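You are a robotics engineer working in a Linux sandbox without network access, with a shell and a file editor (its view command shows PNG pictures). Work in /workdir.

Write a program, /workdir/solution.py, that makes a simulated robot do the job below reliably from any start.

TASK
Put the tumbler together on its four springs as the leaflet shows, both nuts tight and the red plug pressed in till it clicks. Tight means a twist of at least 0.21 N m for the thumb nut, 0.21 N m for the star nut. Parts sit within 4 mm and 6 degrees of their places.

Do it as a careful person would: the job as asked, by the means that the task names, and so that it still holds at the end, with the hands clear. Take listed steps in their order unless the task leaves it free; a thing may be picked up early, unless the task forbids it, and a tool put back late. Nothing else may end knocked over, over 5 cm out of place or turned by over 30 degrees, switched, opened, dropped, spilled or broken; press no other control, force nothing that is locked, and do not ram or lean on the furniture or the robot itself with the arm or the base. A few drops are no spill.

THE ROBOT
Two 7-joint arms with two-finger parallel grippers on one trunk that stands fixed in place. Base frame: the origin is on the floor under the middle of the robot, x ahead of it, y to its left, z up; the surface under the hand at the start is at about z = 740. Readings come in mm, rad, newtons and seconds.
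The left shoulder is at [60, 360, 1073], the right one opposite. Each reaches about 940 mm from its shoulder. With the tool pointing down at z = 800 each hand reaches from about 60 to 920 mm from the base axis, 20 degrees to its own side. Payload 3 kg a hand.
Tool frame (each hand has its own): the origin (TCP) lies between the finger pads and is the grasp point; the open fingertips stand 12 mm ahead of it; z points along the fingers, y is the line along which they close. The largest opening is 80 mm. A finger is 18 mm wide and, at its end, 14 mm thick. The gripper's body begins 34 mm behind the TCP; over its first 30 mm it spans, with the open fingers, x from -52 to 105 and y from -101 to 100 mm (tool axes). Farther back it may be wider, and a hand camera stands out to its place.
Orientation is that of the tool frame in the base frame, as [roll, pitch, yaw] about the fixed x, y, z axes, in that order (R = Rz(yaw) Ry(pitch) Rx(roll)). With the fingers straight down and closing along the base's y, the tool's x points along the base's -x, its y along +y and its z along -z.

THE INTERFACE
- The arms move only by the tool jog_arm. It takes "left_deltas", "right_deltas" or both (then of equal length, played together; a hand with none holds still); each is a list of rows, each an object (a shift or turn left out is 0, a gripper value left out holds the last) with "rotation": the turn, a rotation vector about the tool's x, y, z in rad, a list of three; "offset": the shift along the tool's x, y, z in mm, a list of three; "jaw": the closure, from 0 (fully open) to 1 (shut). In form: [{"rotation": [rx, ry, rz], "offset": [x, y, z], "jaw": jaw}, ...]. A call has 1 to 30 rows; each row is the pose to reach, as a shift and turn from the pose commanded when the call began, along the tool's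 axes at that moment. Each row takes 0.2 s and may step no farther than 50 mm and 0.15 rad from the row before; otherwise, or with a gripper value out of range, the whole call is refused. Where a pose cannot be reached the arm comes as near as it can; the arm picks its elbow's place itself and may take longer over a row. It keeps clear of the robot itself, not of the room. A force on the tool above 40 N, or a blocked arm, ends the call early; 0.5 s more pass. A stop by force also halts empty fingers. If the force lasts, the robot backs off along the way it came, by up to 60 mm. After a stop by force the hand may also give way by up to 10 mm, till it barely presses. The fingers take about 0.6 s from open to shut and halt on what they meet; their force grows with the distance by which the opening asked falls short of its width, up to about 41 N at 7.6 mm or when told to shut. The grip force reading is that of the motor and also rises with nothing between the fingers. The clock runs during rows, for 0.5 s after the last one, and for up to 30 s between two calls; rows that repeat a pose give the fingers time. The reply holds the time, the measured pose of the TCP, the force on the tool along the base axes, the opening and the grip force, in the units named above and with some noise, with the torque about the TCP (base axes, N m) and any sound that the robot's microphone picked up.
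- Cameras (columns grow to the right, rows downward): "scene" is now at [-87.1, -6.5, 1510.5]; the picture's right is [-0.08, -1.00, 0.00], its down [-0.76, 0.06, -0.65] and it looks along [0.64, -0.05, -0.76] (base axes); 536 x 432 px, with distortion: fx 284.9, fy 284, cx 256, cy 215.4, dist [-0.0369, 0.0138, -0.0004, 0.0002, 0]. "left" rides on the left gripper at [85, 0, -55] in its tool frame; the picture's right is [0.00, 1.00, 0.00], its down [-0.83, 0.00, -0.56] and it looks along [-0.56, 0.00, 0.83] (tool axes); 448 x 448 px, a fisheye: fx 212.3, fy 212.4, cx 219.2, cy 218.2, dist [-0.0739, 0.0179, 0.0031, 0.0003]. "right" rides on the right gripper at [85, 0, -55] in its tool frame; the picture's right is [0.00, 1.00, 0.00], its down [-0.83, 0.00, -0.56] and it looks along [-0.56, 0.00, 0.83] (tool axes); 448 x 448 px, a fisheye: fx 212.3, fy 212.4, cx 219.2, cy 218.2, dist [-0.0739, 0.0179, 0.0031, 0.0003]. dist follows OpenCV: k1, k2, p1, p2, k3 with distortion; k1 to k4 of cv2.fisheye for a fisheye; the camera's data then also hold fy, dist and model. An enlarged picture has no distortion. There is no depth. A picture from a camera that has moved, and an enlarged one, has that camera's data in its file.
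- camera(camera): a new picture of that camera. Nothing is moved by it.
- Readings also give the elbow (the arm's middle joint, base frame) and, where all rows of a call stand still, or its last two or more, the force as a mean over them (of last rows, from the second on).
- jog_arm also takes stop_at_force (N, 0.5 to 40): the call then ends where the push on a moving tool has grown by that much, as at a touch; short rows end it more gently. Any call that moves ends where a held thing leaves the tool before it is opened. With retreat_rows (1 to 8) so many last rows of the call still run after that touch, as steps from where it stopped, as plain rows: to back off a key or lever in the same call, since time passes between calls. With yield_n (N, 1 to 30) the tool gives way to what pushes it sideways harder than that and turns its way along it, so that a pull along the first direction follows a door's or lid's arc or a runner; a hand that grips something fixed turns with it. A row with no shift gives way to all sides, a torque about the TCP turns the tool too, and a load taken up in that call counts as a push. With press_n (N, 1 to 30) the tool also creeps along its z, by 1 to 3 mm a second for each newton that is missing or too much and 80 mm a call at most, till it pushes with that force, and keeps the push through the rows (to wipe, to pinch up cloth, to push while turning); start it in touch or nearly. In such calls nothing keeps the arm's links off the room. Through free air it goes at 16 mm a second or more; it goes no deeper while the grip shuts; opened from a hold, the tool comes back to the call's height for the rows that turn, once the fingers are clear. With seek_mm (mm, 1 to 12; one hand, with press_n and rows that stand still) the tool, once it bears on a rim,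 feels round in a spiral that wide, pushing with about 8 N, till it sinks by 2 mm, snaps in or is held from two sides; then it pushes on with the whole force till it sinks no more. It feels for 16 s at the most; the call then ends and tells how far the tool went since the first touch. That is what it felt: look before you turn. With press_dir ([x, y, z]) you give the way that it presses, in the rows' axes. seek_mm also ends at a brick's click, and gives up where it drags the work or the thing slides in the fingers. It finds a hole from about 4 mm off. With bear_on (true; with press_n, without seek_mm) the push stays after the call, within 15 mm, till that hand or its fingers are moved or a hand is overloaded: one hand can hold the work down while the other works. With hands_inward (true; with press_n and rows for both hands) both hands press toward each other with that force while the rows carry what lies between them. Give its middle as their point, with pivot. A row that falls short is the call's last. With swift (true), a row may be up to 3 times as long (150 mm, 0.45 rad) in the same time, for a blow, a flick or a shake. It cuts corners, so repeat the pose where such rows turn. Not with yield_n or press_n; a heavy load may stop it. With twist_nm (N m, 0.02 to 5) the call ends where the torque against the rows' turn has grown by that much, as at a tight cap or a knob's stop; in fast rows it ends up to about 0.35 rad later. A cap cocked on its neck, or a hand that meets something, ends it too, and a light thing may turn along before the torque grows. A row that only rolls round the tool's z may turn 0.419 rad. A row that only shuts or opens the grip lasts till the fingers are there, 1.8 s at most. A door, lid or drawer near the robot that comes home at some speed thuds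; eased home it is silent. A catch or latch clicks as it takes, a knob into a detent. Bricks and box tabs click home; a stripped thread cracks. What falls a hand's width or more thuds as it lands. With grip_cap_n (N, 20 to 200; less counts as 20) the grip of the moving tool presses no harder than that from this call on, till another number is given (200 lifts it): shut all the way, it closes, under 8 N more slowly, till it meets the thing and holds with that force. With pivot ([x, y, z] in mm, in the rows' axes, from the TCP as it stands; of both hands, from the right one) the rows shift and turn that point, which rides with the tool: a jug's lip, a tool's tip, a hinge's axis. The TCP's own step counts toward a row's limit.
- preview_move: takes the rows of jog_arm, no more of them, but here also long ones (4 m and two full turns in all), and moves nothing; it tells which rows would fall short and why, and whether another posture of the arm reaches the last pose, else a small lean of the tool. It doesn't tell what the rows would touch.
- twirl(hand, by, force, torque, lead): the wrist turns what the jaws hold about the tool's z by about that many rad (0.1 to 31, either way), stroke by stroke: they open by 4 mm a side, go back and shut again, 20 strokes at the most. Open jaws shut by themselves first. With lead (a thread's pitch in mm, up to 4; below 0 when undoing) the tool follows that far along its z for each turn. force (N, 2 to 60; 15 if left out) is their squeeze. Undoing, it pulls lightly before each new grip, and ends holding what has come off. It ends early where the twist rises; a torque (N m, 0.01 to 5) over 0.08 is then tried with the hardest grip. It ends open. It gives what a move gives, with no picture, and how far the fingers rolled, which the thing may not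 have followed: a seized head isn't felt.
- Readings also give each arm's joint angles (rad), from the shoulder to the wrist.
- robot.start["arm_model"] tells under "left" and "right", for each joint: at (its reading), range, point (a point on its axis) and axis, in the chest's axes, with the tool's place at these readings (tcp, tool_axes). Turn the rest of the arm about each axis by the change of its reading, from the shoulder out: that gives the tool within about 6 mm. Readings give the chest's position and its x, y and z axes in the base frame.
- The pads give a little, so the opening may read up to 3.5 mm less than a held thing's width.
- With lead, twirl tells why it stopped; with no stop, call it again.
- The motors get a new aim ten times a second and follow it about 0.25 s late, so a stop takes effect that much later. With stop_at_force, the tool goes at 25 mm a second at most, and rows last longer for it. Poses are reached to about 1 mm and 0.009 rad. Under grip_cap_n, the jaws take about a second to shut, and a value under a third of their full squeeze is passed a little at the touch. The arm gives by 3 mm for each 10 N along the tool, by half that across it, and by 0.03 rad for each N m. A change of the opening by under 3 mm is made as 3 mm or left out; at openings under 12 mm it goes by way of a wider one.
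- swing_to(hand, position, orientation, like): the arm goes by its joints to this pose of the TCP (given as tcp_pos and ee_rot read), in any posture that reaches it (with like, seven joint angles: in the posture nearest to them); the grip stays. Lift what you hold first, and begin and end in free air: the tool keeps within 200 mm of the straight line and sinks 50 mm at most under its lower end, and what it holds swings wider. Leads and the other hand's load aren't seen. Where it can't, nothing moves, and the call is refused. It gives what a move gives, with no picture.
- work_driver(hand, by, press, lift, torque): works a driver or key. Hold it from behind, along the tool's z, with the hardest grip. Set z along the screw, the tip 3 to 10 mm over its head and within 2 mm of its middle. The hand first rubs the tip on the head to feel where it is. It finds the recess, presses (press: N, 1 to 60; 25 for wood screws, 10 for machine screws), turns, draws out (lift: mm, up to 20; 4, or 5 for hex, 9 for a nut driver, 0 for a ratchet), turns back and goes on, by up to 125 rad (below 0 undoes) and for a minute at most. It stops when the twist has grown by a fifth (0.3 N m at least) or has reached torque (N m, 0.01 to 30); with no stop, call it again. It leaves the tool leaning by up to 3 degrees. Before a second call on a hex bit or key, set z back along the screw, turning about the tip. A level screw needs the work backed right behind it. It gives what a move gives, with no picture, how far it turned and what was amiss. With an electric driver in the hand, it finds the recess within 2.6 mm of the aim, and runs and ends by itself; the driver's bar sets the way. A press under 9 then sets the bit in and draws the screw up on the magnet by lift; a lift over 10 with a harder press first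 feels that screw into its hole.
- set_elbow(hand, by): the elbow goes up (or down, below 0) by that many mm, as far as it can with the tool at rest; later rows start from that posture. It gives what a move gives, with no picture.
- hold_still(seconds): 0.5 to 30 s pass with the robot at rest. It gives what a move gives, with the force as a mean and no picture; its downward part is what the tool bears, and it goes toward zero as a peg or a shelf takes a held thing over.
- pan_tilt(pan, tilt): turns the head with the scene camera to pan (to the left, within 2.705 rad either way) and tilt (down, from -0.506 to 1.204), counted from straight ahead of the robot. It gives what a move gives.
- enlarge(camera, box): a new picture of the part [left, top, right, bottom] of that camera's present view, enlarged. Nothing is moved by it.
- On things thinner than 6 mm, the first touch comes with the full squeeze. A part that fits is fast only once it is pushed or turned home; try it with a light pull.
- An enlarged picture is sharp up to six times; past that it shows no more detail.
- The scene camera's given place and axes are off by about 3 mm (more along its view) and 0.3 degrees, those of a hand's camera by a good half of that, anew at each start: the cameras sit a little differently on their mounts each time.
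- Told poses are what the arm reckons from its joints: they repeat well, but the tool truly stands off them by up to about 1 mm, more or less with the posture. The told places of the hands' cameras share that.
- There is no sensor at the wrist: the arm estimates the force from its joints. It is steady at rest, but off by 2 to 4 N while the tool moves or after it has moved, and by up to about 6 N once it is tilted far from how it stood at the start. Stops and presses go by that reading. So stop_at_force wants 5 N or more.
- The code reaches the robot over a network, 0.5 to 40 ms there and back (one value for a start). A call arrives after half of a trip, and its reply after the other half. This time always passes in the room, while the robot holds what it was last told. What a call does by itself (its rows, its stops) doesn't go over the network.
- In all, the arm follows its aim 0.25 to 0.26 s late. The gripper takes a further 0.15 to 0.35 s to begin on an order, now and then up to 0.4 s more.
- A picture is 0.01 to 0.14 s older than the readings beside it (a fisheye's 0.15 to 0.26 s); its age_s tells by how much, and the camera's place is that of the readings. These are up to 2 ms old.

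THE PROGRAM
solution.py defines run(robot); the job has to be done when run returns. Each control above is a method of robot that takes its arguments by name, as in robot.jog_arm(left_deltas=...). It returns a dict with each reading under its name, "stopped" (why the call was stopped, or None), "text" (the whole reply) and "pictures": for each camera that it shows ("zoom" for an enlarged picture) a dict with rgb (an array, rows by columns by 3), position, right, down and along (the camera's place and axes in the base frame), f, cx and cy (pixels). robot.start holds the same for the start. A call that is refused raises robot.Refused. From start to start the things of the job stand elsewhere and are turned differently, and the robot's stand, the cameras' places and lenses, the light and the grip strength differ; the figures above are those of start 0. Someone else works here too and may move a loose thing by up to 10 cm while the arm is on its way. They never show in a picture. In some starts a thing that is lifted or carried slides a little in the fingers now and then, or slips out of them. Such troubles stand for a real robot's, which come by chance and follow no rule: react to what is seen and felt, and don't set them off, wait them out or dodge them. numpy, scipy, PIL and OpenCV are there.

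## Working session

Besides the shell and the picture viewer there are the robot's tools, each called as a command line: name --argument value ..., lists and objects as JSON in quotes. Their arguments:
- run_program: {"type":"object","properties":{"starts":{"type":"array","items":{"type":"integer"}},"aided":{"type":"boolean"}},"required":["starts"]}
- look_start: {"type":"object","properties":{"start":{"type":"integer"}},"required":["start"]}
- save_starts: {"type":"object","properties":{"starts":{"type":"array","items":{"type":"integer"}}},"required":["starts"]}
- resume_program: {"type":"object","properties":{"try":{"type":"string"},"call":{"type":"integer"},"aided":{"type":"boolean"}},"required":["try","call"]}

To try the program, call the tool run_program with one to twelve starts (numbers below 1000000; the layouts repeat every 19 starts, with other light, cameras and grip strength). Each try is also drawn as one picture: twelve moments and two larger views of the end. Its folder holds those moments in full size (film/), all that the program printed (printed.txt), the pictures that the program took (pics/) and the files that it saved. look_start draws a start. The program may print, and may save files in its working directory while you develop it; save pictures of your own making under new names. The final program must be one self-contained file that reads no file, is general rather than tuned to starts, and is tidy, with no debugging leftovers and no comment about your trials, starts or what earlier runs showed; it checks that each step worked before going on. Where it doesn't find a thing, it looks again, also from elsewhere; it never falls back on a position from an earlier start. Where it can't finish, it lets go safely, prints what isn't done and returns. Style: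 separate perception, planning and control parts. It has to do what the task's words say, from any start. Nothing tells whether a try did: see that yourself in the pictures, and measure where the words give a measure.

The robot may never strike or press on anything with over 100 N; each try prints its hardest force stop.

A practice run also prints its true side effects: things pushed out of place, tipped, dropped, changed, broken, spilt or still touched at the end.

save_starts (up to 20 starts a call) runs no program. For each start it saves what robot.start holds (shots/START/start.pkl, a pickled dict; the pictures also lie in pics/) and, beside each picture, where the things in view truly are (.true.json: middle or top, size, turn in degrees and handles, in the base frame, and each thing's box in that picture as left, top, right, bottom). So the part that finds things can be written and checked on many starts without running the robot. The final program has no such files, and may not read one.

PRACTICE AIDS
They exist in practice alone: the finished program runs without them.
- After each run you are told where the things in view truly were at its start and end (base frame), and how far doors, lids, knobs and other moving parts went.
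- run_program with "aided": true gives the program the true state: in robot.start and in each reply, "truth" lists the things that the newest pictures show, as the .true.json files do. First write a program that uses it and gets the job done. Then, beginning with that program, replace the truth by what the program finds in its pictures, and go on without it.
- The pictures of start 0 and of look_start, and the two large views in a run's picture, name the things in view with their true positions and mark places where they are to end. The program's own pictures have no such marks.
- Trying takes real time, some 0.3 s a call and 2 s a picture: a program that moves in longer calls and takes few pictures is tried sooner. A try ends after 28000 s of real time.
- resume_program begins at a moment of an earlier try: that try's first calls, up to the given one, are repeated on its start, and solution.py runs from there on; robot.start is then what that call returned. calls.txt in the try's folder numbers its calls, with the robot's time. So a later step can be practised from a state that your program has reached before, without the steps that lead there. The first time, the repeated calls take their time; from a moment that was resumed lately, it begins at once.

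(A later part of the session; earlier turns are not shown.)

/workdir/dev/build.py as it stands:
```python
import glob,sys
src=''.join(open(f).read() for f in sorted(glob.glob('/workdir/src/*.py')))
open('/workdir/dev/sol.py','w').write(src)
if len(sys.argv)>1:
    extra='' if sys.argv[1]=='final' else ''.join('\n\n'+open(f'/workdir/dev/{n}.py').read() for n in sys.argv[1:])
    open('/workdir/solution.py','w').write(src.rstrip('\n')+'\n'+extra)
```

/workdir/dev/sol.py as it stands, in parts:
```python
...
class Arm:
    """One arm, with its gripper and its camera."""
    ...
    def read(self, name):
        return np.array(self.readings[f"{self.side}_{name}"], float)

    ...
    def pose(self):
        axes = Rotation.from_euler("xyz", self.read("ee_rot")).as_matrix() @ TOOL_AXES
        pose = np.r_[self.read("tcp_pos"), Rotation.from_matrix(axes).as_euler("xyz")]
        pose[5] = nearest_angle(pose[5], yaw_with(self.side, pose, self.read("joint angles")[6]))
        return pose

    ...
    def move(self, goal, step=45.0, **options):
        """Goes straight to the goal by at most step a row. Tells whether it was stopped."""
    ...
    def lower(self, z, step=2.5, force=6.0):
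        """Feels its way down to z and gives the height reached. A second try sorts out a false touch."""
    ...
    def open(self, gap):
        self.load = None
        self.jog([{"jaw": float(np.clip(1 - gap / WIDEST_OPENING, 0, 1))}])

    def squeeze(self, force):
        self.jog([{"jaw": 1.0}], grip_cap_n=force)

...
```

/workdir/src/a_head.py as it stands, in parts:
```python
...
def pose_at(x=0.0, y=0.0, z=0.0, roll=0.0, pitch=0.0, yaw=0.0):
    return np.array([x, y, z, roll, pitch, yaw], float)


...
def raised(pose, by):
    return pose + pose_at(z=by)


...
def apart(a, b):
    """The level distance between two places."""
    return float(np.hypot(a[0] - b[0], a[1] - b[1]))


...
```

```bash
cd /workdir; grep -v '  \. ' runs/021_start38/log.txt | cut -c1-230 | head -120; grep -h TINT runs/021*/log.txt | awk '{print $4}' | tr '\n' ' '
```

```text
#0 >> survey  real 0
#27 FIT BASE refine_base<survey<retry [538.96 -16.59 740.     0.     0.    -0.28] d [1.18 1.47 0.   0.   0.   0.  ] s=0.62 err [-0.04 -0.59 -6.  ] yaw -16/-107 tilt 0
#27 FIT BASE refine_base<survey<retry [538.88 -16.71 740.     0.     0.    -0.29] d [-0.08 -0.12  0.    0.    0.   -0.01] s=0.73 err [-0.12 -0.71 -6.  ] yaw -16/-107 tilt 0
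#27 base [538.88 -16.71 740.     0.     0.    -0.29] sprin(346,-107) sprin(644,-324) sprin(376,72) sprin(670,-225) plate(708,69) bowl(555,164) clamp(664,-105) thumb(671,-165) lid(558,-218) rubbe(730,-84) star (768,-332) plug(405,-
#27 >> measure_base real 58
#34 >> calibrate right real 68
#61 mount [-86.04  -0.6   54.17] base [538.69 -16.14 740.2    0.     0.    -0.29] table 740.2
#61 >> calibrate left real 108
#89 mount [-85.65   1.43  54.83] base [538.79 -16.2  740.2    0.     0.    -0.29] table 740.2
#89 >> survey real 158
#113 FIT BASE refine_base<survey<measure_base [538.04 -15.56 740.2    0.     0.    -0.29] d [-0.74  0.64  0.    0.    0.    0.  ] s=0.68 err [-0.96  0.44 -5.8 ] yaw -17/-107 tilt 0
#113 FIT BASE refine_base<survey<measure_base [538.08 -15.56 740.2    0.     0.    -0.29] d [0.04 0.   0.   0.   0.   0.  ] s=0.74 err [-0.92  0.44 -5.8 ] yaw -16/-107 tilt 0
#113 base [538.79 -16.2  740.2    0.     0.    -0.29] sprin(670,-226) sprin(347,-107) sprin(375,72) sprin(641,-325) plate(708,69) bowl(555,165) clamp(664,-105) thumb(671,-165) lid(559,-217) rubbe(730,-85) star (768,-332) plug(405,
#113 BASE [538.79 -16.2  740.2    0.     0.    -1.86] -106.5784051275083 [([539.0, -16.0, 776.0], -107.0)]
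#113 >> fit_next real 205
#117 FIT SPRING inspect<fetch<fit_next [ 345.54 -107.47  740.2     0.      0.      0.  ] d [-1.68 -0.19  0.    0.    0.    0.  ] s=0.62 err [-0.46  0.53  0.45] yaw 0/156 tilt 0
#117 TINT spring 1.24
#117 >> pick right ('spring', array([ 345.54, -107.47,  740.2 ,    0.  ,    0.  ,    0.  ]))  real 218
#122 FIT SPRING pick<fetch<fit_next [ 345.04 -106.97  740.2     0.      0.      0.  ] d [-0.5  0.5  0.   0.   0.   0. ] s=0.51 err [-0.96  1.03  0.45] yaw 0/156 tilt 0
#133 FIT SPRING sight_load<pick<fetch [  1.2    0.05 -32.53  -0.    -0.11  -3.14] d [ 1.48  0.   -3.23  0.   -0.11  0.  ] s=0.49 err [-3.62 -0.19 -2.87] yaw -0/157 tilt 0
#138 FIT PEG aim_at<fit_spring<fit_next [558.38 -52.62 740.2    0.     0.    -1.86] d [-0.39  0.52  0.    0.    0.    0.  ] s=0.90 
#138 >> insert right    real 247
#140 FIT SPRING sight_load<check_load<insert [ -0.67   0.05 -31.21  -0.    -0.11  -3.14] d [-1.87  0.    1.33  0.   -0.    0.  ] s=0.49 err [-1.46  0.1  -2.25] yaw -0/157 tilt 0
#149 FIT SPRING confirm<fit_next<retry [557.78 -52.5  800.2    0.     0.    -1.86] d [-0.61  0.12  0.    0.    0.    0.  ] s=0.52 err [-1.22  0.5   0.45] yaw -107/160 tilt 0
#149 STATE base:[539.0, -16.0, 776.0]/-107/0 spring:[559.0, -53.0, 815.0]/160/0
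#149 >> fit_next real 263
#155 FIT SPRING inspect<fetch<fit_next [376.78  71.71 740.2    0.     0.     0.  ] d [ 1.61 -0.12  0.    0.    0.    0.  ] s=0.69 err [-0.22 -0.29  0.45] yaw 0/113 tilt 0
#155 TINT spring 2.65
#155 MISHAP fit_next the spring is not where it was seen
#155 >> survey  real 284
#179 FIT BASE refine_base<survey<retry [538.91 -16.33 740.2    0.     0.    -1.86] d [ 0.12 -0.12  0.    0.    0.    0.  ] s=0.64 err [-0.09 -0.33 -5.8 ] yaw -107/-107 tilt 0
#179 FIT BASE refine_base<survey<retry [538.95 -16.29 740.2    0.     0.    -1.86] d [ 0.04  0.04  0.    0.    0.   -0.  ] s=0.75 err [-0.05 -0.29 -5.8 ] yaw -107/-107 tilt 0
#179 base [538.79 -16.2  740.2    0.     0.    -1.86] sprin(671,-225) sprin(641,-324) sprin(756,358) plate(708,67) bowl(555,165) clamp(664,-106) thumb(671,-166) lid(559,-218) rubbe(729,-86) star (768,-332) plug(406,-178)
#179 >> fit_next real 343
#183 FIT SPRING inspect<fetch<fit_next [ 640.82 -326.11  740.2     0.      0.      0.  ] d [-0.36 -1.89  0.    0.    0.    0.  ] s=0.66 err [-0.18 -0.11  0.45] yaw 0/-132 tilt 0
#183 TINT spring 1.23
#183 >> pick right ('spring', array([ 640.82, -326.11,  740.2 ,    0.  ,    0.  ,    0.  ]))  real 356
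#188 FIT SPRING pick<fetch<fit_next [ 640.33 -327.02  740.2     0.      0.      0.  ] d [-0.49 -0.91  0.    0.    0.    0.  ] s=0.61 err [-0.67 -1.02  0.45] yaw 0/-132 tilt 0
#199 FIT SPRING sight_load<pick<fetch [ -1.    -0.1  -30.34  -0.     0.01  -1.31] d [-0.08  0.   -2.54  0.    0.01  0.  ] s=0.46 err [-0.14 -0.15 -2.09] yaw 0/-127 tilt 1
#204 FIT PEG aim_at<fit_spring<fit_next [575.97   3.66 740.2    0.     0.    -1.86] d [ 0.25 -0.12  0.    0.    0.    0.  ] s=0.89 
#204 >> insert right    real 387
#206 FIT SPRING sight_load<check_load<insert [  1.21  -0.1  -31.75  -0.     0.01  -1.31] d [ 2.21  0.   -1.42  0.   -0.01  0.  ] s=0.48 err [ 0.54  2.53 -3.9 ] yaw 5/-122 tilt 1
#219 FIT SPRING confirm<fit_next<retry [575.81   2.76 800.2    0.     0.    -1.86] d [-0.17 -0.9   0.    0.    0.    0.  ] s=0.63 err [-0.19 -1.24  0.45] yaw -107/-124 tilt 0
#219 STATE base:[539.0, -16.0, 776.0]/-107/0 spring:[559.0, -53.0, 815.0]/160/0 spring:[576.0, 4.0, 815.0]/-124/0
#219 >> fit_next real 409
#223 FIT SPRING inspect<fetch<fit_next [ 669.54 -228.99  740.2     0.      0.      0.  ] d [-1.03 -3.73  0.    0.    0.    0.  ] s=0.63 err [ 0.54 -0.99  0.45] yaw 0/125 tilt 0
#223 TINT spring 1.50
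#223 >> pick right ('spring', array([ 669.54, -228.99,  740.2 ,    0.  ,    0.  ,    0.  ]))  real 421
#228 FIT SPRING pick<fetch<fit_next [ 668.59 -229.06  740.2     0.      0.      0.  ] d [-0.95 -0.07  0.    0.    0.    0.  ] s=0.61 err [-0.41 -1.06  0.45] yaw 0/125 tilt 0
#239 FIT SPRING sight_load<pick<fetch [  1.68  -0.1  -30.94  -0.    -0.01  -0.52] d [ 1.56  0.   -2.64  0.   -0.01  0.  ] s=0.45 err [ 1.75  0.77 -2.19] yaw -0/125 tilt 0
#241 MISHAP fit_next the spring slipped out of the fingers
#241 >> survey  real 441
#268 FIT BASE refine_base<survey<retry [539.16 -16.16 740.2    0.     0.    -1.86] d [0.38 0.04 0.   0.   0.   0.  ] s=0.64 err [ 0.16 -0.16 -5.8 ] yaw -107/-107 tilt 0
#268 FIT BASE refine_base<survey<retry [539.12 -16.12 740.2    0.     0.    -1.86] d [-0.04  0.04  0.    0.    0.    0.  ] s=0.73 err [ 0.12 -0.12 -5.8 ] yaw -106/-107 tilt 0
#268 base [538.79 -16.2  740.2    0.     0.    -1.86] sprin(669,-226) sprin(378,70) plate(708,69) bowl(555,165) clamp(664,-106) thumb(671,-166) lid(559,-217) rubbe(730,-85) star (768,-332) plug(405,-179)
#268 >> fit_next real 507
#274 FIT SPRING inspect<fetch<fit_next [376.73  71.74 740.2    0.     0.     0.  ] d [-1.51  1.61  0.    0.    0.    0.  ] s=0.65 err [-0.27 -0.26  0.45] yaw 0/113 tilt 0
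#274 TINT spring 2.67
#274 MISHAP fit_next the spring is not where it was seen
#274 >> survey  real 525
#298 FIT BASE refine_base<survey<retry [538.99 -15.99 740.2    0.     0.    -1.86] d [0.21 0.21 0.   0.   0.   0.  ] s=0.63 err [-0.01  0.01 -5.8 ] yaw -107/-107 tilt 0
#298 FIT BASE refine_base<survey<retry [539.04 -15.99 740.2    0.     0.    -1.86] d [ 0.04  0.    0.    0.    0.   -0.  ] s=0.73 err [ 0.04  0.01 -5.8 ] yaw -107/-107 tilt 0
#298 base [538.79 -16.2  740.2    0.     0.    -1.86] sprin(748,365) sprin(670,-225) plate(709,69) bowl(556,165) clamp(665,-106) thumb(671,-166) lid(560,-217) rubbe(730,-85) star (767,-332) plug(405,-178)
#298 >> fit_next real 571
#302 FIT SPRING inspect<fetch<fit_next [ 668.56 -228.23  740.2     0.      0.      0.  ] d [-1.28 -3.69  0.    0.    0.    0.  ] s=0.66 err [ 0.56 -0.23  0.45] yaw 0/142 tilt 0
#302 TINT spring 1.84
#302 >> pick right ('spring', array([ 668.56, -228.23,  740.2 ,    0.  ,    0.  ,    0.  ]))  real 582
#307 FIT SPRING pick<fetch<fit_next [ 667.91 -228.6   740.2     0.      0.      0.  ] d [-0.65 -0.38  0.    0.    0.    0.  ] s=0.50 err [-0.09 -0.6   0.45] yaw 0/142 tilt 0
#318 FIT SPRING sight_load<pick<fetch [  3.91  -0.01 -32.5    0.    -0.     3.14] d [ 3.67  0.   -3.5   0.   -0.    0.  ] s=0.43 err [-3.12 -0.6  -3.05] yaw 360/142 tilt 0
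#320 MISHAP fit_next the right hand met something: stopped in row 4 (right hand): the held thing left the tool; the commanded pose is now the measured one
#320 >> put_aside right real 600
#321 MISHAP put_aside the spring slipped out of the fingers
#321 >> survey  real 601
#348 FIT BASE refine_base<survey<retry [538.7  -16.33 740.2    0.     0.    -1.86] d [-0.08 -0.12  0.    0.    0.    0.  ] s=0.63 err [-0.3  -0.33 -5.8 ] yaw -107/-107 tilt 0
#348 FIT BASE refine_base<survey<retry [538.87 -16.12 740.2    0.     0.    -1.86] d [0.17 0.21 0.   0.   0.   0.  ] s=0.73 err [-0.13 -0.12 -5.8 ] yaw -106/-107 tilt 0
#348 base [538.79 -16.2  740.2    0.     0.    -1.86] sprin(653,-244) sprin(744,353) plate(708,69) bowl(556,165) clamp(664,-106) thumb(672,-166) lid(560,-217) rubbe(730,-84) star (768,-333) plug(405,-179)
#348 >> fit_next real 652
#352 FIT SPRING inspect<fetch<fit_next [ 650.07 -247.54  740.2     0.      0.      0.  ] d [-2.77 -3.14  0.    0.    0.    0.  ] s=0.34 err [-0.93  2.46  6.45] yaw 0/21 tilt 90
#352 TINT spring 0.17
#352 >> pick right ('spring', array([ 650.07, -247.54,  740.2 ,    0.  ,    0.  ,    0.  ]))  real 664
#357 FIT SPRING pick<fetch<fit_next [ 656.95 -246.63  740.2     0.      0.      0.  ] d [6.87 0.91 0.   0.   0.   0.  ] s=0.26 err [5.95 3.37 6.45] yaw 0/21 tilt 90
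#357 MISHAP pick the spring has been moved
#357 MISHAP fit_next the spring has been moved
#357 >> survey  real 669
#384 FIT BASE refine_base<survey<retry [538.87 -15.69 740.2    0.     0.    -1.86] d [0.08 0.52 0.   0.   0.   0.  ] s=0.64 err [-0.13  0.31 -5.8 ] yaw -107/-107 tilt 0
#384 FIT BASE refine_base<survey<retry [538.91 -15.73 740.2    0.     0.    -1.86] d [ 0.04 -0.04  0.    0.    0.    0.  ] s=0.73 err [-0.09  0.27 -5.8 ] yaw -107/-107 tilt 0
#384 base [538.79 -16.2  740.2    0.     0.    -1.86] sprin(652,-245) sprin(746,356) plate(708,69) bowl(556,165) clamp(664,-106) thumb(671,-166) lid(560,-216) rubbe(730,-84) star (767,-334) plug(404,-179)
#384 >> fit_next real 718
#388 FIT SPRING inspect<fetch<fit_next [ 649.61 -247.56  740.2     0.      0.      0.  ] d [-2.68 -2.43  0.    0.    0.    0.  ] s=0.35 err [-1.39  2.44  6.45] yaw 0/21 tilt 90
#388 TINT spring 0.15
#388 >> pick right ('spring', array([ 649.61, -247.56,  740.2 ,    0.  ,    0.  ,    0.  ]))  real 730
#393 FIT SPRING pick<fetch<fit_next [ 657.41 -246.17  740.2     0.      0.      0.  ] d [7.8  1.39 0.   0.   0.   0.  ] s=0.29 err [6.41 3.83 6.45] yaw 0/21 tilt 90
#393 MISHAP pick the spring has been moved
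#393 MISHAP fit_next the spring has been moved
1.24 2.65 1.23 1.50 2.67 1.84 0.17 0.15 1.78 2.25 2.04 2.09 2.45 1.69 2.17 2.22 2.18 2.47 2.06 2.21 2.69 2.75 1.58 1.58 1.77 2.37 2.43 2.35 1.80 2.30 2.79 2.58 2.67 1.16 2.18 2.62 2.23 2.09 1.37 1.34 2.19 2.47 1.74 2.19 2.33 2.89 2.32 2.95 2.35 3.16 3.21 2.65 2.56 
```

View /workdir/runs/021_start38/fits0.jpg

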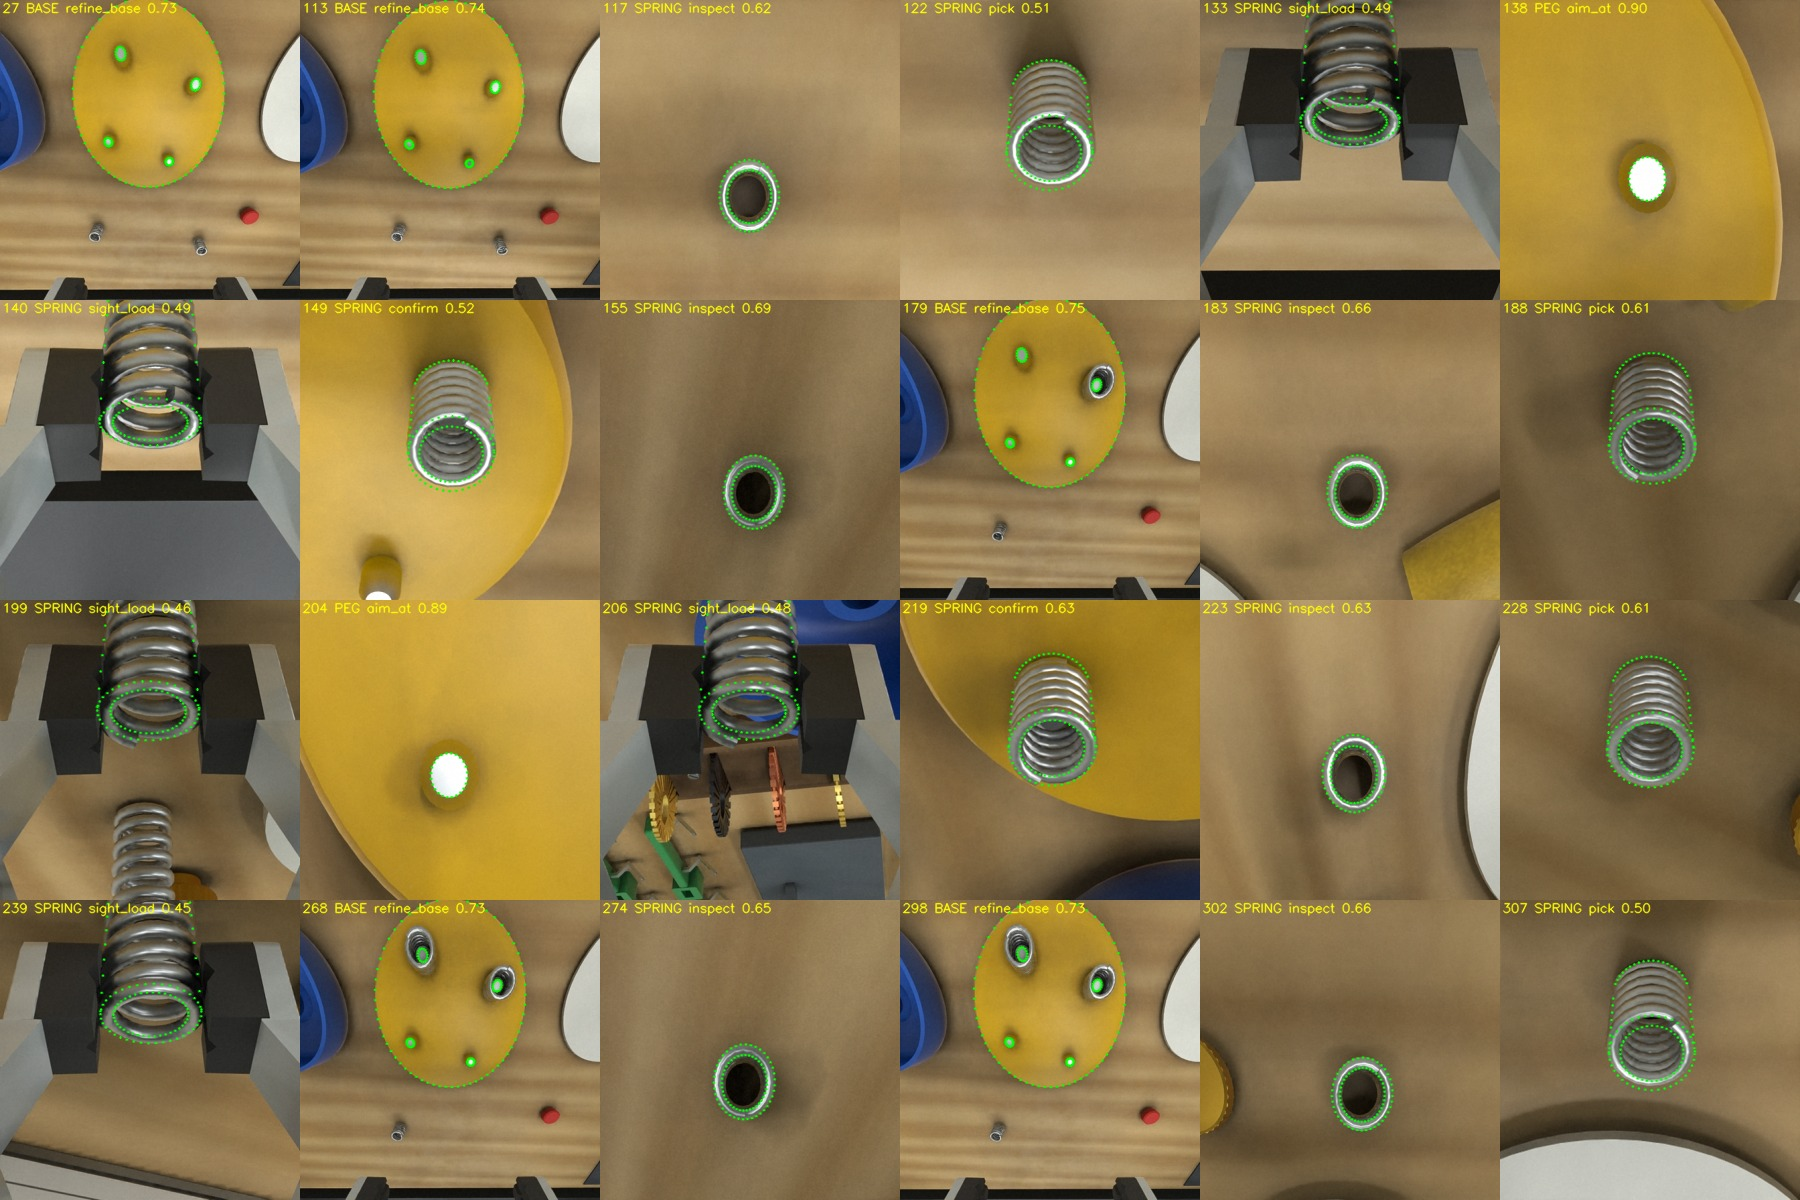

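```bash
cd /workdir; awk '/^#(12[2-9]|13[0-9]|14[0-9]|22[89]|23[0-9]|24[0-2]|30[7-9]|31[0-9]|32[01]) /' runs/021_start38/log.txt | cut -c1-260; ls runs/021_start38 runs/021_start38/pics | head -30
```

```text
#122 FIT SPRING pick<fetch<fit_next [ 345.04 -106.97  740.2     0.      0.      0.  ] d [-0.5  0.5  0.   0.   0.   0. ] s=0.51 err [-0.96  1.03  0.45] yaw 0/156 tilt 0
#123   . lower<pick<fetch r t=216 [344.9, -106.8, 783.7] [-3.14  0.01 -0.  ] q7 -1.532 F [0.9, -1.2, -0.5] Tz -0.03 gap 32.5 
#124   . settle<pick<fetch r t=217 [343.3, -108.7, 783.0] [-3.14  0.01 -0.  ] q7 -1.529 F [0.9, 0.3, -0.8] Tz -0.03 gap 32.5 
#125   . settle<pick<fetch r t=218 [345.1, -106.6, 773.0] [-3.14  0.01 -0.  ] q7 -1.485 F [-1.6, -0.5, 0.3] Tz -0.02 gap 32.5 
#126   . settle<pick<fetch r t=218 [343.5, -109.7, 783.1] [-3.14  0.01 -0.  ] q7 -1.511 F [-0.7, 1.0, -0.5] Tz -0.06 gap 32.5 
#127   . settle<pick<fetch r t=220 [345.8, -108.0, 773.1] [-3.14  0.01 -0.  ] q7 -1.487 F [0.5, 1.6, 0.1] Tz -0.01 gap 32.5 
#128   . settle<pick<fetch r t=220 [343.0, -109.0, 782.8] [-3.14  0.01 -0.  ] q7 -1.508 F [-1.9, 0.4, -0.9] Tz -0.14 gap 32.5 
#129   . settle<pick<fetch r t=222 [345.3, -107.1, 773.1] [-3.14  0.01 -0.  ] q7 -1.484 F [-0.9, 1.6, 0.2] Tz -0.03 gap 32.5 
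#130   . lower<pick<fetch r t=222 [345.3, -107.1, 769.5] [-3.14  0.01 -0.  ] q7 -1.475 F [-1.7, 1.6, 0.9] Tz 0.02 gap 32.5 
#131   . squeeze<pick<fetch r t=224 [345.4, -107.2, 769.5] [-3.14  0.01 -0.  ] q7 -1.475 F [-1.9, 1.6, 1.0] Tz 0.02 gap 18.3 
#133 FIT SPRING sight_load<pick<fetch [  1.2    0.05 -32.53  -0.    -0.11  -3.14] d [ 1.48  0.   -3.23  0.   -0.11  0.  ] s=0.49 err [-3.62 -0.19 -2.87] yaw -0/157 tilt 0
#134   . pick<fetch<fit_next r t=226 [345.0, -107.6, 793.5] [-3.14  0.01 -0.  ] q7 -1.546 F [-1.2, 2.1, -1.9] Tz -0.14 gap 18.3 
#135   . send<look_down_on<aim_at r t=227 [345.6, -107.8, 874.6] [-3.14  0.01 -0.  ] q7 -1.737 F [-1.2, 0.7, -1.4] Tz -0.22 gap 18.3 
#136   . send<look_down_on<aim_at r t=229 [472.8, -53.8, 873.6] [-3.14  0.01 -0.  ] q7 -1.871 F [-2.6, 1.8, -1.1] Tz -0.15 gap 18.3 
#138 FIT PEG aim_at<fit_spring<fit_next [558.38 -52.62 740.2    0.     0.    -1.86] d [-0.39  0.52  0.    0.    0.    0.  ] s=0.90 
#138 >> insert right    real 247
#140 FIT SPRING sight_load<check_load<insert [ -0.67   0.05 -31.21  -0.    -0.11  -3.14] d [-1.87  0.    1.33  0.   -0.    0.  ] s=0.49 err [-1.46  0.1  -2.25] yaw -0/157 tilt 0
#141   . send<insert<fit_spring r t=232 [557.7, -53.1, 873.3] [-3.14  0.    0.05] q7 -2.046 F [0.0, -1.3, 0.3] Tz -0.06 gap 18.3 
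#142   . send<insert<fit_spring r t=233 [557.7, -53.2, 872.4] [-3.14  0.    0.05] q7 -2.044 F [-1.3, -1.3, -0.2] Tz -0.11 gap 18.3 
#143   . settle<insert<fit_spring r t=234 [555.6, -54.2, 856.6] [-3.14  0.    0.06] q7 -2.035 F [-1.4, 2.1, 1.1] Tz -0.17 gap 18.3 
#144   . settle<insert<fit_spring r t=235 [558.2, -52.8, 846.2] [-3.14  0.    0.06] q7 -2.03 F [0.8, -0.3, -0.9] Tz 0.0 gap 18.3 
#145   . lower<insert<fit_spring r t=238 [558.3, -52.5, 829.1] [-3.14  0.    0.06] q7 -2.016 F [-1.3, 1.6, 0.5] Tz 0.06 gap 18.3 
#146   . open<let_go<fit_spring r t=239 [558.3, -52.3, 828.1] [-3.14  0.    0.06] q7 -2.014 F [-1.2, 1.4, -0.4] Tz 0.08 gap 30.1 
#147   . let_go<fit_spring<fit_next r t=240 [558.3, -53.2, 928.1] [-3.14  0.    0.06] q7 -2.101 F [-0.9, 0.7, -0.6] Tz -0.1 gap 30.1 
#149 FIT SPRING confirm<fit_next<retry [557.78 -52.5  800.2    0.     0.    -1.86] d [-0.61  0.12  0.    0.    0.    0.  ] s=0.52 err [-1.22  0.5   0.45] yaw -107/160 tilt 0
#149 STATE base:[539.0, -16.0, 776.0]/-107/0 spring:[559.0, -53.0, 815.0]/160/0
#149 >> fit_next real 263
#228 FIT SPRING pick<fetch<fit_next [ 668.59 -229.06  740.2     0.      0.      0.  ] d [-0.95 -0.07  0.    0.    0.    0.  ] s=0.61 err [-0.41 -1.06  0.45] yaw 0/125 tilt 0
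#229   . lower<pick<fetch r t=378 [668.6, -229.4, 782.4] [ 3.14  0.   -2.62] q7 -0.843 F [-0.9, 0.1, 0.0] Tz 0.18 gap 33.2 
#230   . settle<pick<fetch r t=378 [666.5, -231.6, 782.7] [ 3.14  0.   -2.62] q7 -0.848 F [-0.8, 0.4, -0.1] Tz -0.06 gap 33.2 
#231   . settle<pick<fetch r t=380 [668.2, -229.7, 771.8] [ 3.14  0.   -2.62] q7 -0.848 F [-0.7, -0.7, 1.2] Tz 0.02 gap 33.2 
#232   . settle<pick<fetch r t=380 [668.2, -230.7, 782.2] [ 3.14  0.   -2.62] q7 -0.843 F [-0.9, 1.0, -0.3] Tz -0.14 gap 33.2 
#233   . settle<pick<fetch r t=381 [669.9, -228.4, 771.9] [ 3.14  0.   -2.62] q7 -0.841 F [-2.9, 0.2, -1.1] Tz 0.04 gap 33.2 
#234   . settle<pick<fetch r t=382 [667.1, -231.0, 781.9] [ 3.14  0.   -2.62] q7 -0.852 F [-0.5, 0.2, -1.7] Tz -0.15 gap 33.2 
#235   . settle<pick<fetch r t=383 [669.0, -229.2, 772.5] [ 3.14  0.   -2.62] q7 -0.85 F [-2.1, 1.7, 0.7] Tz 0.02 gap 33.2 
#236   . lower<pick<fetch r t=384 [669.4, -229.0, 768.6] [ 3.14  0.   -2.62] q7 -0.852 F [-2.8, 1.6, -1.2] Tz 0.05 gap 33.2 
#237   . squeeze<pick<fetch r t=386 [669.4, -229.1, 768.5] [ 3.14  0.   -2.62] q7 -0.852 F [-2.8, 1.6, -1.1] Tz 0.03 gap 19.5 
#239 FIT SPRING sight_load<pick<fetch [  1.68  -0.1  -30.94  -0.    -0.01  -0.52] d [ 1.56  0.   -2.64  0.   -0.01  0.  ] s=0.45 err [ 1.75  0.77 -2.19] yaw -0/125 tilt 0
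#240   . pick<fetch<fit_next r t=388 [668.9, -229.2, 792.7] [ 3.14  0.   -2.62] q7 -0.833 F [-0.9, 0.9, -0.8] Tz -0.25 gap 20.1 
#241   . send<look_down_on<aim_at r t=388 [668.8, -229.2, 796.7] [ 3.14  0.   -2.62] q7 -0.831 F [-1.8, -0.2, -1.9] Tz -0.27 gap 8.4 stopped in row 1 (right hand): the held thing left the tool; the commanded pose is now the measured one
#241 MISHAP fit_next the spring slipped out of the fingers
#241 >> survey  real 441
#242   . open<survey<retry l t=389 [379.8, 519.7, 1100.1] [-3.14  0.    1.94] q7 -1.045 F [-1.8, 1.2, -1.3] Tz 0.15 gap 80.0 
#307 FIT SPRING pick<fetch<fit_next [ 667.91 -228.6   740.2     0.      0.      0.  ] d [-0.65 -0.38  0.    0.    0.    0.  ] s=0.50 err [-0.09 -0.6   0.45] yaw 0/142 tilt 0
#308   . lower<pick<fetch r t=521 [668.5, -227.9, 783.4] [3.14 0.   0.  ] q7 -3.054 F [-0.9, 0.2, 1.4] Tz 0.09 gap 32.5 
#309   . settle<pick<fetch r t=522 [666.5, -229.9, 783.2] [-3.14  0.    0.  ] q7 -3.058 F [-0.4, 1.3, 0.1] Tz 0.0 gap 32.5 
#310   . settle<pick<fetch r t=523 [668.8, -227.8, 773.2] [-3.14  0.    0.  ] q7 -3.054 F [-1.1, 0.1, -0.6] Tz 0.07 gap 32.5 
#311   . settle<pick<fetch r t=524 [666.7, -230.1, 783.2] [-3.14  0.    0.  ] q7 -3.054 F [-1.7, 1.2, -0.7] Tz -0.03 gap 32.5 
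#312   . settle<pick<fetch r t=525 [668.5, -228.7, 773.0] [-3.14  0.    0.  ] q7 -3.053 F [-0.2, 0.5, -0.5] Tz 0.01 gap 32.5 
#313   . settle<pick<fetch r t=526 [666.7, -229.6, 783.6] [-3.14  0.    0.  ] q7 -3.049 F [-0.7, 0.8, -0.3] Tz -0.14 gap 32.5 
#314   . settle<pick<fetch r t=527 [668.6, -227.8, 773.1] [-3.14  0.    0.  ] q7 -3.047 F [-0.2, 2.0, -0.5] Tz 0.0 gap 32.5 
#315   . lower<pick<fetch r t=528 [668.8, -227.5, 769.3] [-3.14  0.    0.  ] q7 -3.047 F [-0.1, 1.7, 0.6] Tz 0.05 gap 32.5 
#316   . squeeze<pick<fetch r t=530 [668.8, -227.6, 769.2] [-3.14  0.    0.  ] q7 -3.047 F [-0.2, 1.6, 0.7] Tz 0.04 gap 19.5 
#318 FIT SPRING sight_load<pick<fetch [  3.91  -0.01 -32.5    0.    -0.     3.14] d [ 3.67  0.   -3.5   0.   -0.    0.  ] s=0.43 err [-3.12 -0.6  -3.05] yaw 360/142 tilt 0
#319   . pick<fetch<fit_next r t=531 [669.1, -227.8, 794.1] [3.14 0.   0.  ] q7 -3.053 F [0.4, 0.2, -0.6] Tz -0.08 gap 19.5 
#320   . send<look_down_on<aim_at r t=533 [668.3, -227.9, 873.6] [-3.14  0.    0.  ] q7 -3.018 F [-3.4, -0.3, 0.1] Tz -0.29 gap 13.3 stopped in row 4 (right hand): the held thing left the tool; the commanded pose is now the measured one
#320 MISHAP fit_next the right hand met something: stopped in row 4 (right hand): the held thing left the tool; the commanded pose is now the measured one
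#320 >> put_aside right real 600
#321   . send<put_aside<empty_hands r t=534 [680.4, -240.2, 873.6] [-3.14  0.    0.  ] q7 -3.042 F [-0.7, 0.3, -1.6] Tz -0.08 gap 0.0 
#321 MISHAP put_aside the spring slipped out of the fingers
#321 >> survey  real 601
runs/021_start38:
calls.txt
dbg.pkl
film
film.png
fits0.jpg
fits1.jpg
log.txt
pics
printed.txt
solution.py

runs/021_start38/pics:
000_left.json
000_left.png
000_right.json
000_right.png
000_scene.json
000_scene.png
010_left.json
010_left.png
015_left.json
015_left.png
023_right.json
023_right.png
028_right.json
028_right.png
033_zoom.json
033_zoom.png
051_zoom.json
```

```bash
cd /workdir; sed -n '232,243p' runs/021_start38/calls.txt | cut -c1-250; ls dev; grep -h "squeeze<pick" runs/021*/log.txt | awk '{print $NF, $(NF-1)}' | tr '\n' ' '
```

```text
232 380.3 s jog_arm
233 381.4 s jog_arm
234 382.1 s jog_arm
235 383.2 s jog_arm
236 384.2 s jog_arm
237 385.7 s jog_arm
238 386.7 s hold_still
239 386.7 s enlarge
240 387.5 s jog_arm
241 388.1 s jog_arm
242 389.4 s jog_arm
243 391.7 s jog_arm
build.py
c1.py
debug.py
e1.py
e10.py
e11.py
e2.py
e3.py
e4.py
e5.py
e6.py
e7.py
e8.py
e9.py
fit0.py
ld.py
lib0.py
mont.py
offline.py
old.py
rect.py
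sol.py
sv.py
t1.py
t2.py
t3.py
t4.py
t5.py
18.3 gap 18.3 gap 19.5 gap 19.5 gap 19.5 gap 19.5 gap 19.5 gap 18.1 gap 19.4 gap 19.1 gap 19.5 gap 18.1 gap 19.1 gap 
```

View /workdir/runs/021_start38/fits1.jpg

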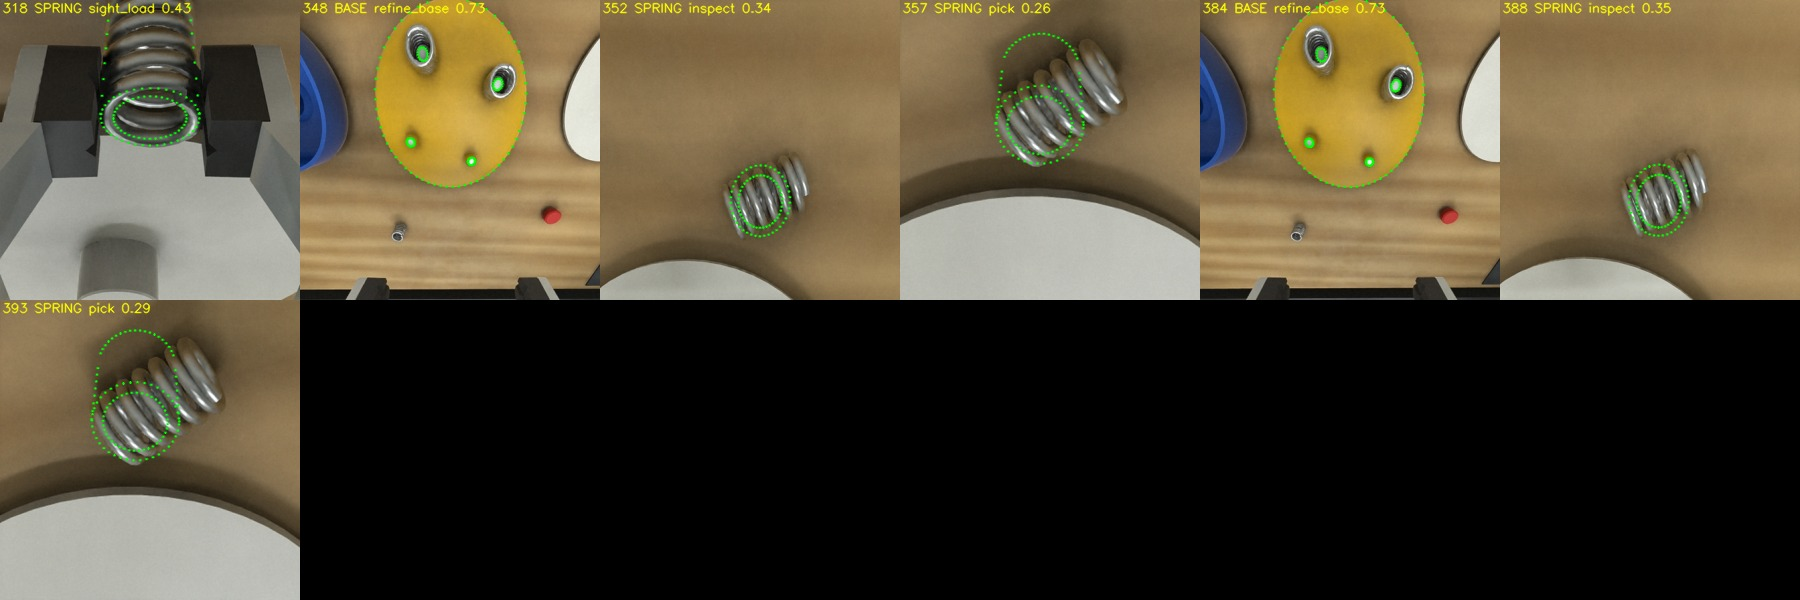

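```bash
cd /workdir; cat > dev/p1.py <<'EOF'
np.set_printoptions(precision=1, suppress=True, linewidth=220)
def run(robot):
    import pickle
    robot.start['pictures'] = robot.camera(camera='right')['pictures']
    arm = Arm(robot, 'right')
    home = arm.aim.copy()
    def st(tag):
        r = robot.camera(camera='right')
        T = [t for t in r['truth'] if t['name'] == 'coil spring']
        t = min(T, key=lambda t: apart(t['centre'], arm.pose)) if T else None
        print(tag, f"t={r['clock']:.0f} z={arm.pose[2]:.0f} gap {arm.gap} gf {arm.read('grip_force')}", None if t is None else (np.array(t['centre']) - arm.pose[:3], t['yaw'], t['tilt']), (arm.readings['stopped'] or '')[:60], arm.readings.get('heard') or '')
        return t
    for k, f in enumerate([200, 200, 200, 200, 20, 20, 20, 20, 200, 200]):
        arm.squeeze(f); st(f'-- {f} shut')
        arm.move(raised(home, 25), 35); st('up25')
        if arm.gap > 15:
            arm.move(raised(home, 30) + pose_at(x=-10), 35); arm.move(raised(home, 25), 35); t = st('side')
        if arm.gap > 15:
            arm.lower(home[2])
        arm.open(33); arm.move(raised(home, 40)); t = st('open')
        if t['tilt'] > 20: break
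        home[:2] = t['centre'][:2]; arm.move(raised(home, 40)); arm.move(home, 10)
EOF
python dev/build.py p1
```

```text
(no output)
```

resume_program --try "021_start38" --call 236 --aided true

```text
start 38: the program crashed; ended at 385 s after 3 calls; force stops 0; side effects: tumbler spring2 is still touched; picture: runs/022_start38/film.png
truly, at the start (base frame, mm): tumbler base middle [539.0, -16.0, 776.0], turned -107.0 degrees; coil spring middle [377.0, 72.0, 755.0], turned 113.0 degrees; coil spring middle [346.0, -108.0, 755.0], turned 156.0 degrees; coil spring middle [669.0, -228.0, 755.0], turned 125.0 degrees; coil spring middle [641.0, -326.0, 755.0], turned -132.0 degrees; shaker plate middle [708.0, 68.0, 796.0], turned -100.0 degrees; tumbler bowl middle [555.0, 165.0, 770.0], turned -90.0 degrees; clamp washer middle [664.0, -106.0, 744.0], turned -64.0 degrees; tumbler lid middle [559.0, -217.0, 751.0], turned 179.0 degrees; rubber washer middle [730.0, -86.0, 744.0], turned -168.0 degrees; thumb nut middle [671.0, -167.0, 747.0], turned 42.0 degrees; star nut middle [768.0, -335.0, 749.0], turned -111.0 degrees; filler plug middle [405.0, -178.0, 749.0], turned 134.0 degrees; cloth middle [596.0, -467.0, 756.0], its own corners [[549.0, -560.0, 752.0], [600.0, -549.0, 755.0], [592.0, -360.0, 741.0], [530.0, -453.0, 741.0]], 28% lying open; copper fan pendant middle [613.0, 325.0, 770.0], turned -90.0 degrees; gold fan pendant middle [577.0, 325.0, 770.0], turned -90.0 degrees
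truly, at the end (base frame, mm): tumbler base middle [539.0, -16.0, 776.0], turned -107.0 degrees; coil spring middle [377.0, 72.0, 755.0], turned 113.0 degrees; coil spring middle [559.0, -53.0, 815.0], turned 160.0 degrees; coil spring middle [669.0, -228.0, 755.0], turned 125.0 degrees; coil spring middle [576.0, 4.0, 815.0], turned -124.0 degrees; shaker plate middle [708.0, 68.0, 796.0], turned -100.0 degrees; tumbler bowl middle [555.0, 165.0, 770.0], turned -90.0 degrees; clamp washer middle [664.0, -106.0, 744.0], turned -64.0 degrees; tumbler lid middle [559.0, -217.0, 751.0], turned 179.0 degrees; rubber washer middle [730.0, -86.0, 744.0], turned -168.0 degrees; thumb nut middle [671.0, -167.0, 747.0], turned 42.0 degrees; star nut middle [768.0, -335.0, 749.0], turned -111.0 degrees; filler plug middle [405.0, -178.0, 749.0], turned 134.0 degrees; cloth middle [596.0, -467.0, 756.0], its own corners [[549.0, -560.0, 752.0], [600.0, -549.0, 755.0], [592.0, -360.0, 741.0], [530.0, -453.0, 741.0]], 28% lying open; leaflet middle [894.0, -25.0, 873.0], turned -90.0 degrees; hook bar middle [497.0, 530.0, 748.0], turned -90.0 degrees
Traceback (most recent call last):
  File "solution.py", line 1338, in run
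    arm.squeeze(f); st(f'-- {f} shut')
                    ~~^^^^^^^^^^^^^^^^
  File "solution.py", line 1335, in st
    print(tag, f"t={r['clock']:.0f} z={arm.pose[2]:.0f} gap {arm.gap} gf {arm.read('grip_force')}", None if t is None else (np.array(t['centre']) - arm.pose[:3], t['yaw'], t['tilt']), (arm.readings['stopped'] or '')[:60], arm.readings.get('heard') or '')
                    ~^^^^^^^^^
KeyError: 'clock'
```

```bash
cd /workdir; sed -i "s/t={r\['clock'\]:.0f}/t={arm.readings['clock']:.0f}/" dev/p1.py; python dev/build.py p1
```

```text
(no output)
```

resume_program --try "021_start38" --call 236 --aided true

```text
start 38: the program ran to its end; ended at 488 s after 127 calls; force stops 0; side effects: none; picture: runs/023_start38/film.png
truly, at the start (base frame, mm): tumbler base middle [539.0, -16.0, 776.0], turned -107.0 degrees; coil spring middle [377.0, 72.0, 755.0], turned 113.0 degrees; coil spring middle [346.0, -108.0, 755.0], turned 156.0 degrees; coil spring middle [669.0, -228.0, 755.0], turned 125.0 degrees; coil spring middle [641.0, -326.0, 755.0], turned -132.0 degrees; shaker plate middle [708.0, 68.0, 796.0], turned -100.0 degrees; tumbler bowl middle [555.0, 165.0, 770.0], turned -90.0 degrees; clamp washer middle [664.0, -106.0, 744.0], turned -64.0 degrees; tumbler lid middle [559.0, -217.0, 751.0], turned 179.0 degrees; rubber washer middle [730.0, -86.0, 744.0], turned -168.0 degrees; thumb nut middle [671.0, -167.0, 747.0], turned 42.0 degrees; star nut middle [768.0, -335.0, 749.0], turned -111.0 degrees; filler plug middle [405.0, -178.0, 749.0], turned 134.0 degrees; cloth middle [596.0, -467.0, 756.0], its own corners [[549.0, -560.0, 752.0], [600.0, -549.0, 755.0], [592.0, -360.0, 741.0], [530.0, -453.0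, 741.0]], 28% lying open; copper fan pendant middle [613.0, 325.0, 770.0], turned -90.0 degrees; gold fan pendant middle [577.0, 325.0, 770.0], turned -90.0 degrees
truly, at the end (base frame, mm): tumbler base middle [539.0, -16.0, 776.0], turned -107.0 degrees; coil spring middle [377.0, 72.0, 755.0], turned 113.0 degrees; coil spring middle [559.0, -53.0, 815.0], turned 160.0 degrees; coil spring middle [667.0, -220.0, 755.0], turned 142.0 degrees; coil spring middle [576.0, 4.0, 815.0], turned -124.0 degrees; shaker plate middle [708.0, 68.0, 796.0], turned -100.0 degrees; tumbler bowl middle [555.0, 165.0, 770.0], turned -90.0 degrees; clamp washer middle [664.0, -106.0, 744.0], turned -64.0 degrees; tumbler lid middle [559.0, -217.0, 751.0], turned 179.0 degrees; rubber washer middle [730.0, -86.0, 744.0], turned -168.0 degrees; thumb nut middle [671.0, -167.0, 747.0], turned 42.0 degrees; star nut middle [768.0, -335.0, 749.0], turned -111.0 degrees; filler plug middle [405.0, -178.0, 749.0], turned 134.0 degrees; cloth middle [596.0, -467.0, 756.0], its own corners [[549.0, -560.0, 752.0], [600.0, -549.0, 755.0], [592.0, -360.0, 741.0], [530.0, -453.0, 741.0]], 28% lying open; leaflet middle [894.0, -25.0, 873.0], turned -90.0 degrees; hook bar middle [497.0, 530.0, 748.0], turned -90.0 degrees
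5.0, 0)  
-- 200 shut t=406 z=768 gap 19.2 gf 32.6 (array([  0.1,   0.3, -13.5]), 125.0, 0)  
up25 t=407 z=793 gap 0.0 gf 24.4 (array([  1.1,   1.7, -38.3]), 135.0, 0) stopped in row 1 (right hand): the held thing left the tool; 
open t=409 z=808 gap 32.9 gf 0.1 (array([  1.5,   1. , -52.9]), 135.0, 0)  
-- 200 shut t=413 z=768 gap 18.6 gf 32.7 (array([  0.3,   0.7, -13.5]), 136.0, 0)  
up25 t=414 z=794 gap 18.6 gf 33.0 (array([  0.4,   1. , -13.6]), 136.0, 0)  
side t=415 z=794 gap 18.6 gf 32.9 (array([  0.2,   1. , -13.6]), 136.0, 0)  
open t=420 z=809 gap 33.5 gf 0.0 (array([  0.4,   1.2, -53.6]), 136.0, 0)  
-- 20 shut t=424 z=768 gap 18.3 gf 19.8 (array([  0. ,   0.8, -13.3]), 143.0, 0)  
up25 t=424 z=793 gap 18.3 gf 19.6 (array([  0.1,   0.1, -13.1]), 143.0, 0)  
side t=426 z=793 gap 18.3 gf 20.1 (array([  0.4,   0.7, -13.3]), 143.0, 0)  
open t=431 z=808 gap 33.2 gf 0.0 (array([ -0.4,   0.7, -53.5]), 143.0, 0)  
-- 20 shut t=435 z=768 gap 18.3 gf 20.1 (array([  0.1,   0.2, -13.2]), 143.0, 0)  
up25 t=436 z=793 gap 18.3 gf 20.0 (array([ -0.1,   0.1, -13.3]), 143.0, 0)  
side t=437 z=793 gap 18.3 gf 20.4 (array([ -0.6,   0.5, -13.4]), 143.0, 0)  
open t=442 z=808 gap 33.2 gf 0.0 (array([ -0.9,   1.3, -53.1]), 143.0, 0)  
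-- 20 shut t=446 z=768 gap 18.3 gf 21.0 (array([  0.2,   0.7, -13.2]), 142.0, 0)  
up25 t=447 z=794 gap 18.3 gf 20.8 (array([  0. ,   0. , -13.5]), 142.0, 0)  
side t=448 z=793 gap 18.3 gf 20.5 (array([  0. ,   0.6, -13.4]), 142.0, 0)  
open t=453 z=808 gap 33.2 gf 0.0 (array([  0.2,   0.6, -53. ]), 142.0, 0)  
-- 20 shut t=457 z=768 gap 18.3 gf 20.8 (array([ -0.8,   0.5, -13.2]), 142.0, 0)  
up25 t=458 z=793 gap 18.3 gf 19.5 (array([ -1. ,   0.8, -13.3]), 142.0, 0)  
side t=459 z=793 gap 18.3 gf 20.3 (array([ -0.2,   0.6, -13.4]), 142.0, 0)  
open t=464 z=808 gap 33.2 gf 0.1 (array([ -1.1,   1.2, -53.1]), 142.0, 0)  
-- 200 shut t=468 z=768 gap 18.0 gf 33.0 (array([ -0.8,   0.5, -13.1]), 142.0, 1)  
up25 t=468 z=794 gap 18.0 gf 32.6 (array([ -0.1,   0.3, -12.6]), 142.0, 1)  
side t=470 z=793 gap 18.0 gf 33.0 (array([ -0.6,   0.4, -13. ]), 142.0, 1)  
open t=475 z=808 gap 33.2 gf 0.0 (array([ -0.4,   0.4, -52.9]), 142.0, 0)  
-- 200 shut t=478 z=768 gap 18.0 gf 32.7 (array([  0.6,   0.7, -12.7]), 142.0, 0)  
up25 t=479 z=793 gap 18.0 gf 32.6 (array([  0.5,   0.6, -13. ]), 142.0, 0)  
side t=480 z=793 gap 18.0 gf 32.4 (array([  0. ,   0.5, -12.6]), 142.0, 0)  
open t=485 z=808 gap 33.2 gf 0.1 (array([  0.1,   2.4, -52.9]), 142.0, 0)
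```

```bash
cd /workdir; head -12 runs/023_start38/printed.txt
```

```text
-- 200 shut t=385 z=768 gap 19.2 gf 33.0 (array([ -0.5,   1. , -13.3]), 125.0, 0)  
up25 t=386 z=793 gap 19.2 gf 33.2 (array([  0.2,   0.9, -13.2]), 125.0, 0)  
side t=388 z=793 gap 19.2 gf 32.6 (array([ -0.2,   0.9, -13.7]), 125.0, 0)  
open t=392 z=808 gap 33.2 gf 0.1 (array([ -0.7,   0.4, -52.8]), 125.0, 0)  
-- 200 shut t=396 z=768 gap 19.2 gf 32.9 (array([  0.2,   0.8, -13.3]), 125.0, 0)  
up25 t=397 z=793 gap 19.2 gf 32.5 (array([  0.5,   0.8, -13.1]), 125.0, 0)  
side t=398 z=792 gap 19.2 gf 33.0 (array([  0.8,   1.4, -13.4]), 125.0, 0)  
open t=403 z=808 gap 33.2 gf 0.0 (array([ -0.2,   0.4, -52.9]), 125.0, 0)  
-- 200 shut t=406 z=768 gap 19.2 gf 32.6 (array([  0.1,   0.3, -13.5]), 125.0, 0)  
up25 t=407 z=793 gap 0.0 gf 24.4 (array([  1.1,   1.7, -38.3]), 135.0, 0) stopped in row 1 (right hand): the held thing left the tool; 
open t=409 z=808 gap 32.9 gf 0.1 (array([  1.5,   1. , -52.9]), 135.0, 0)  
-- 200 shut t=413 z=768 gap 18.6 gf 32.7 (array([  0.3,   0.7, -13.5]), 136.0, 0)  
```

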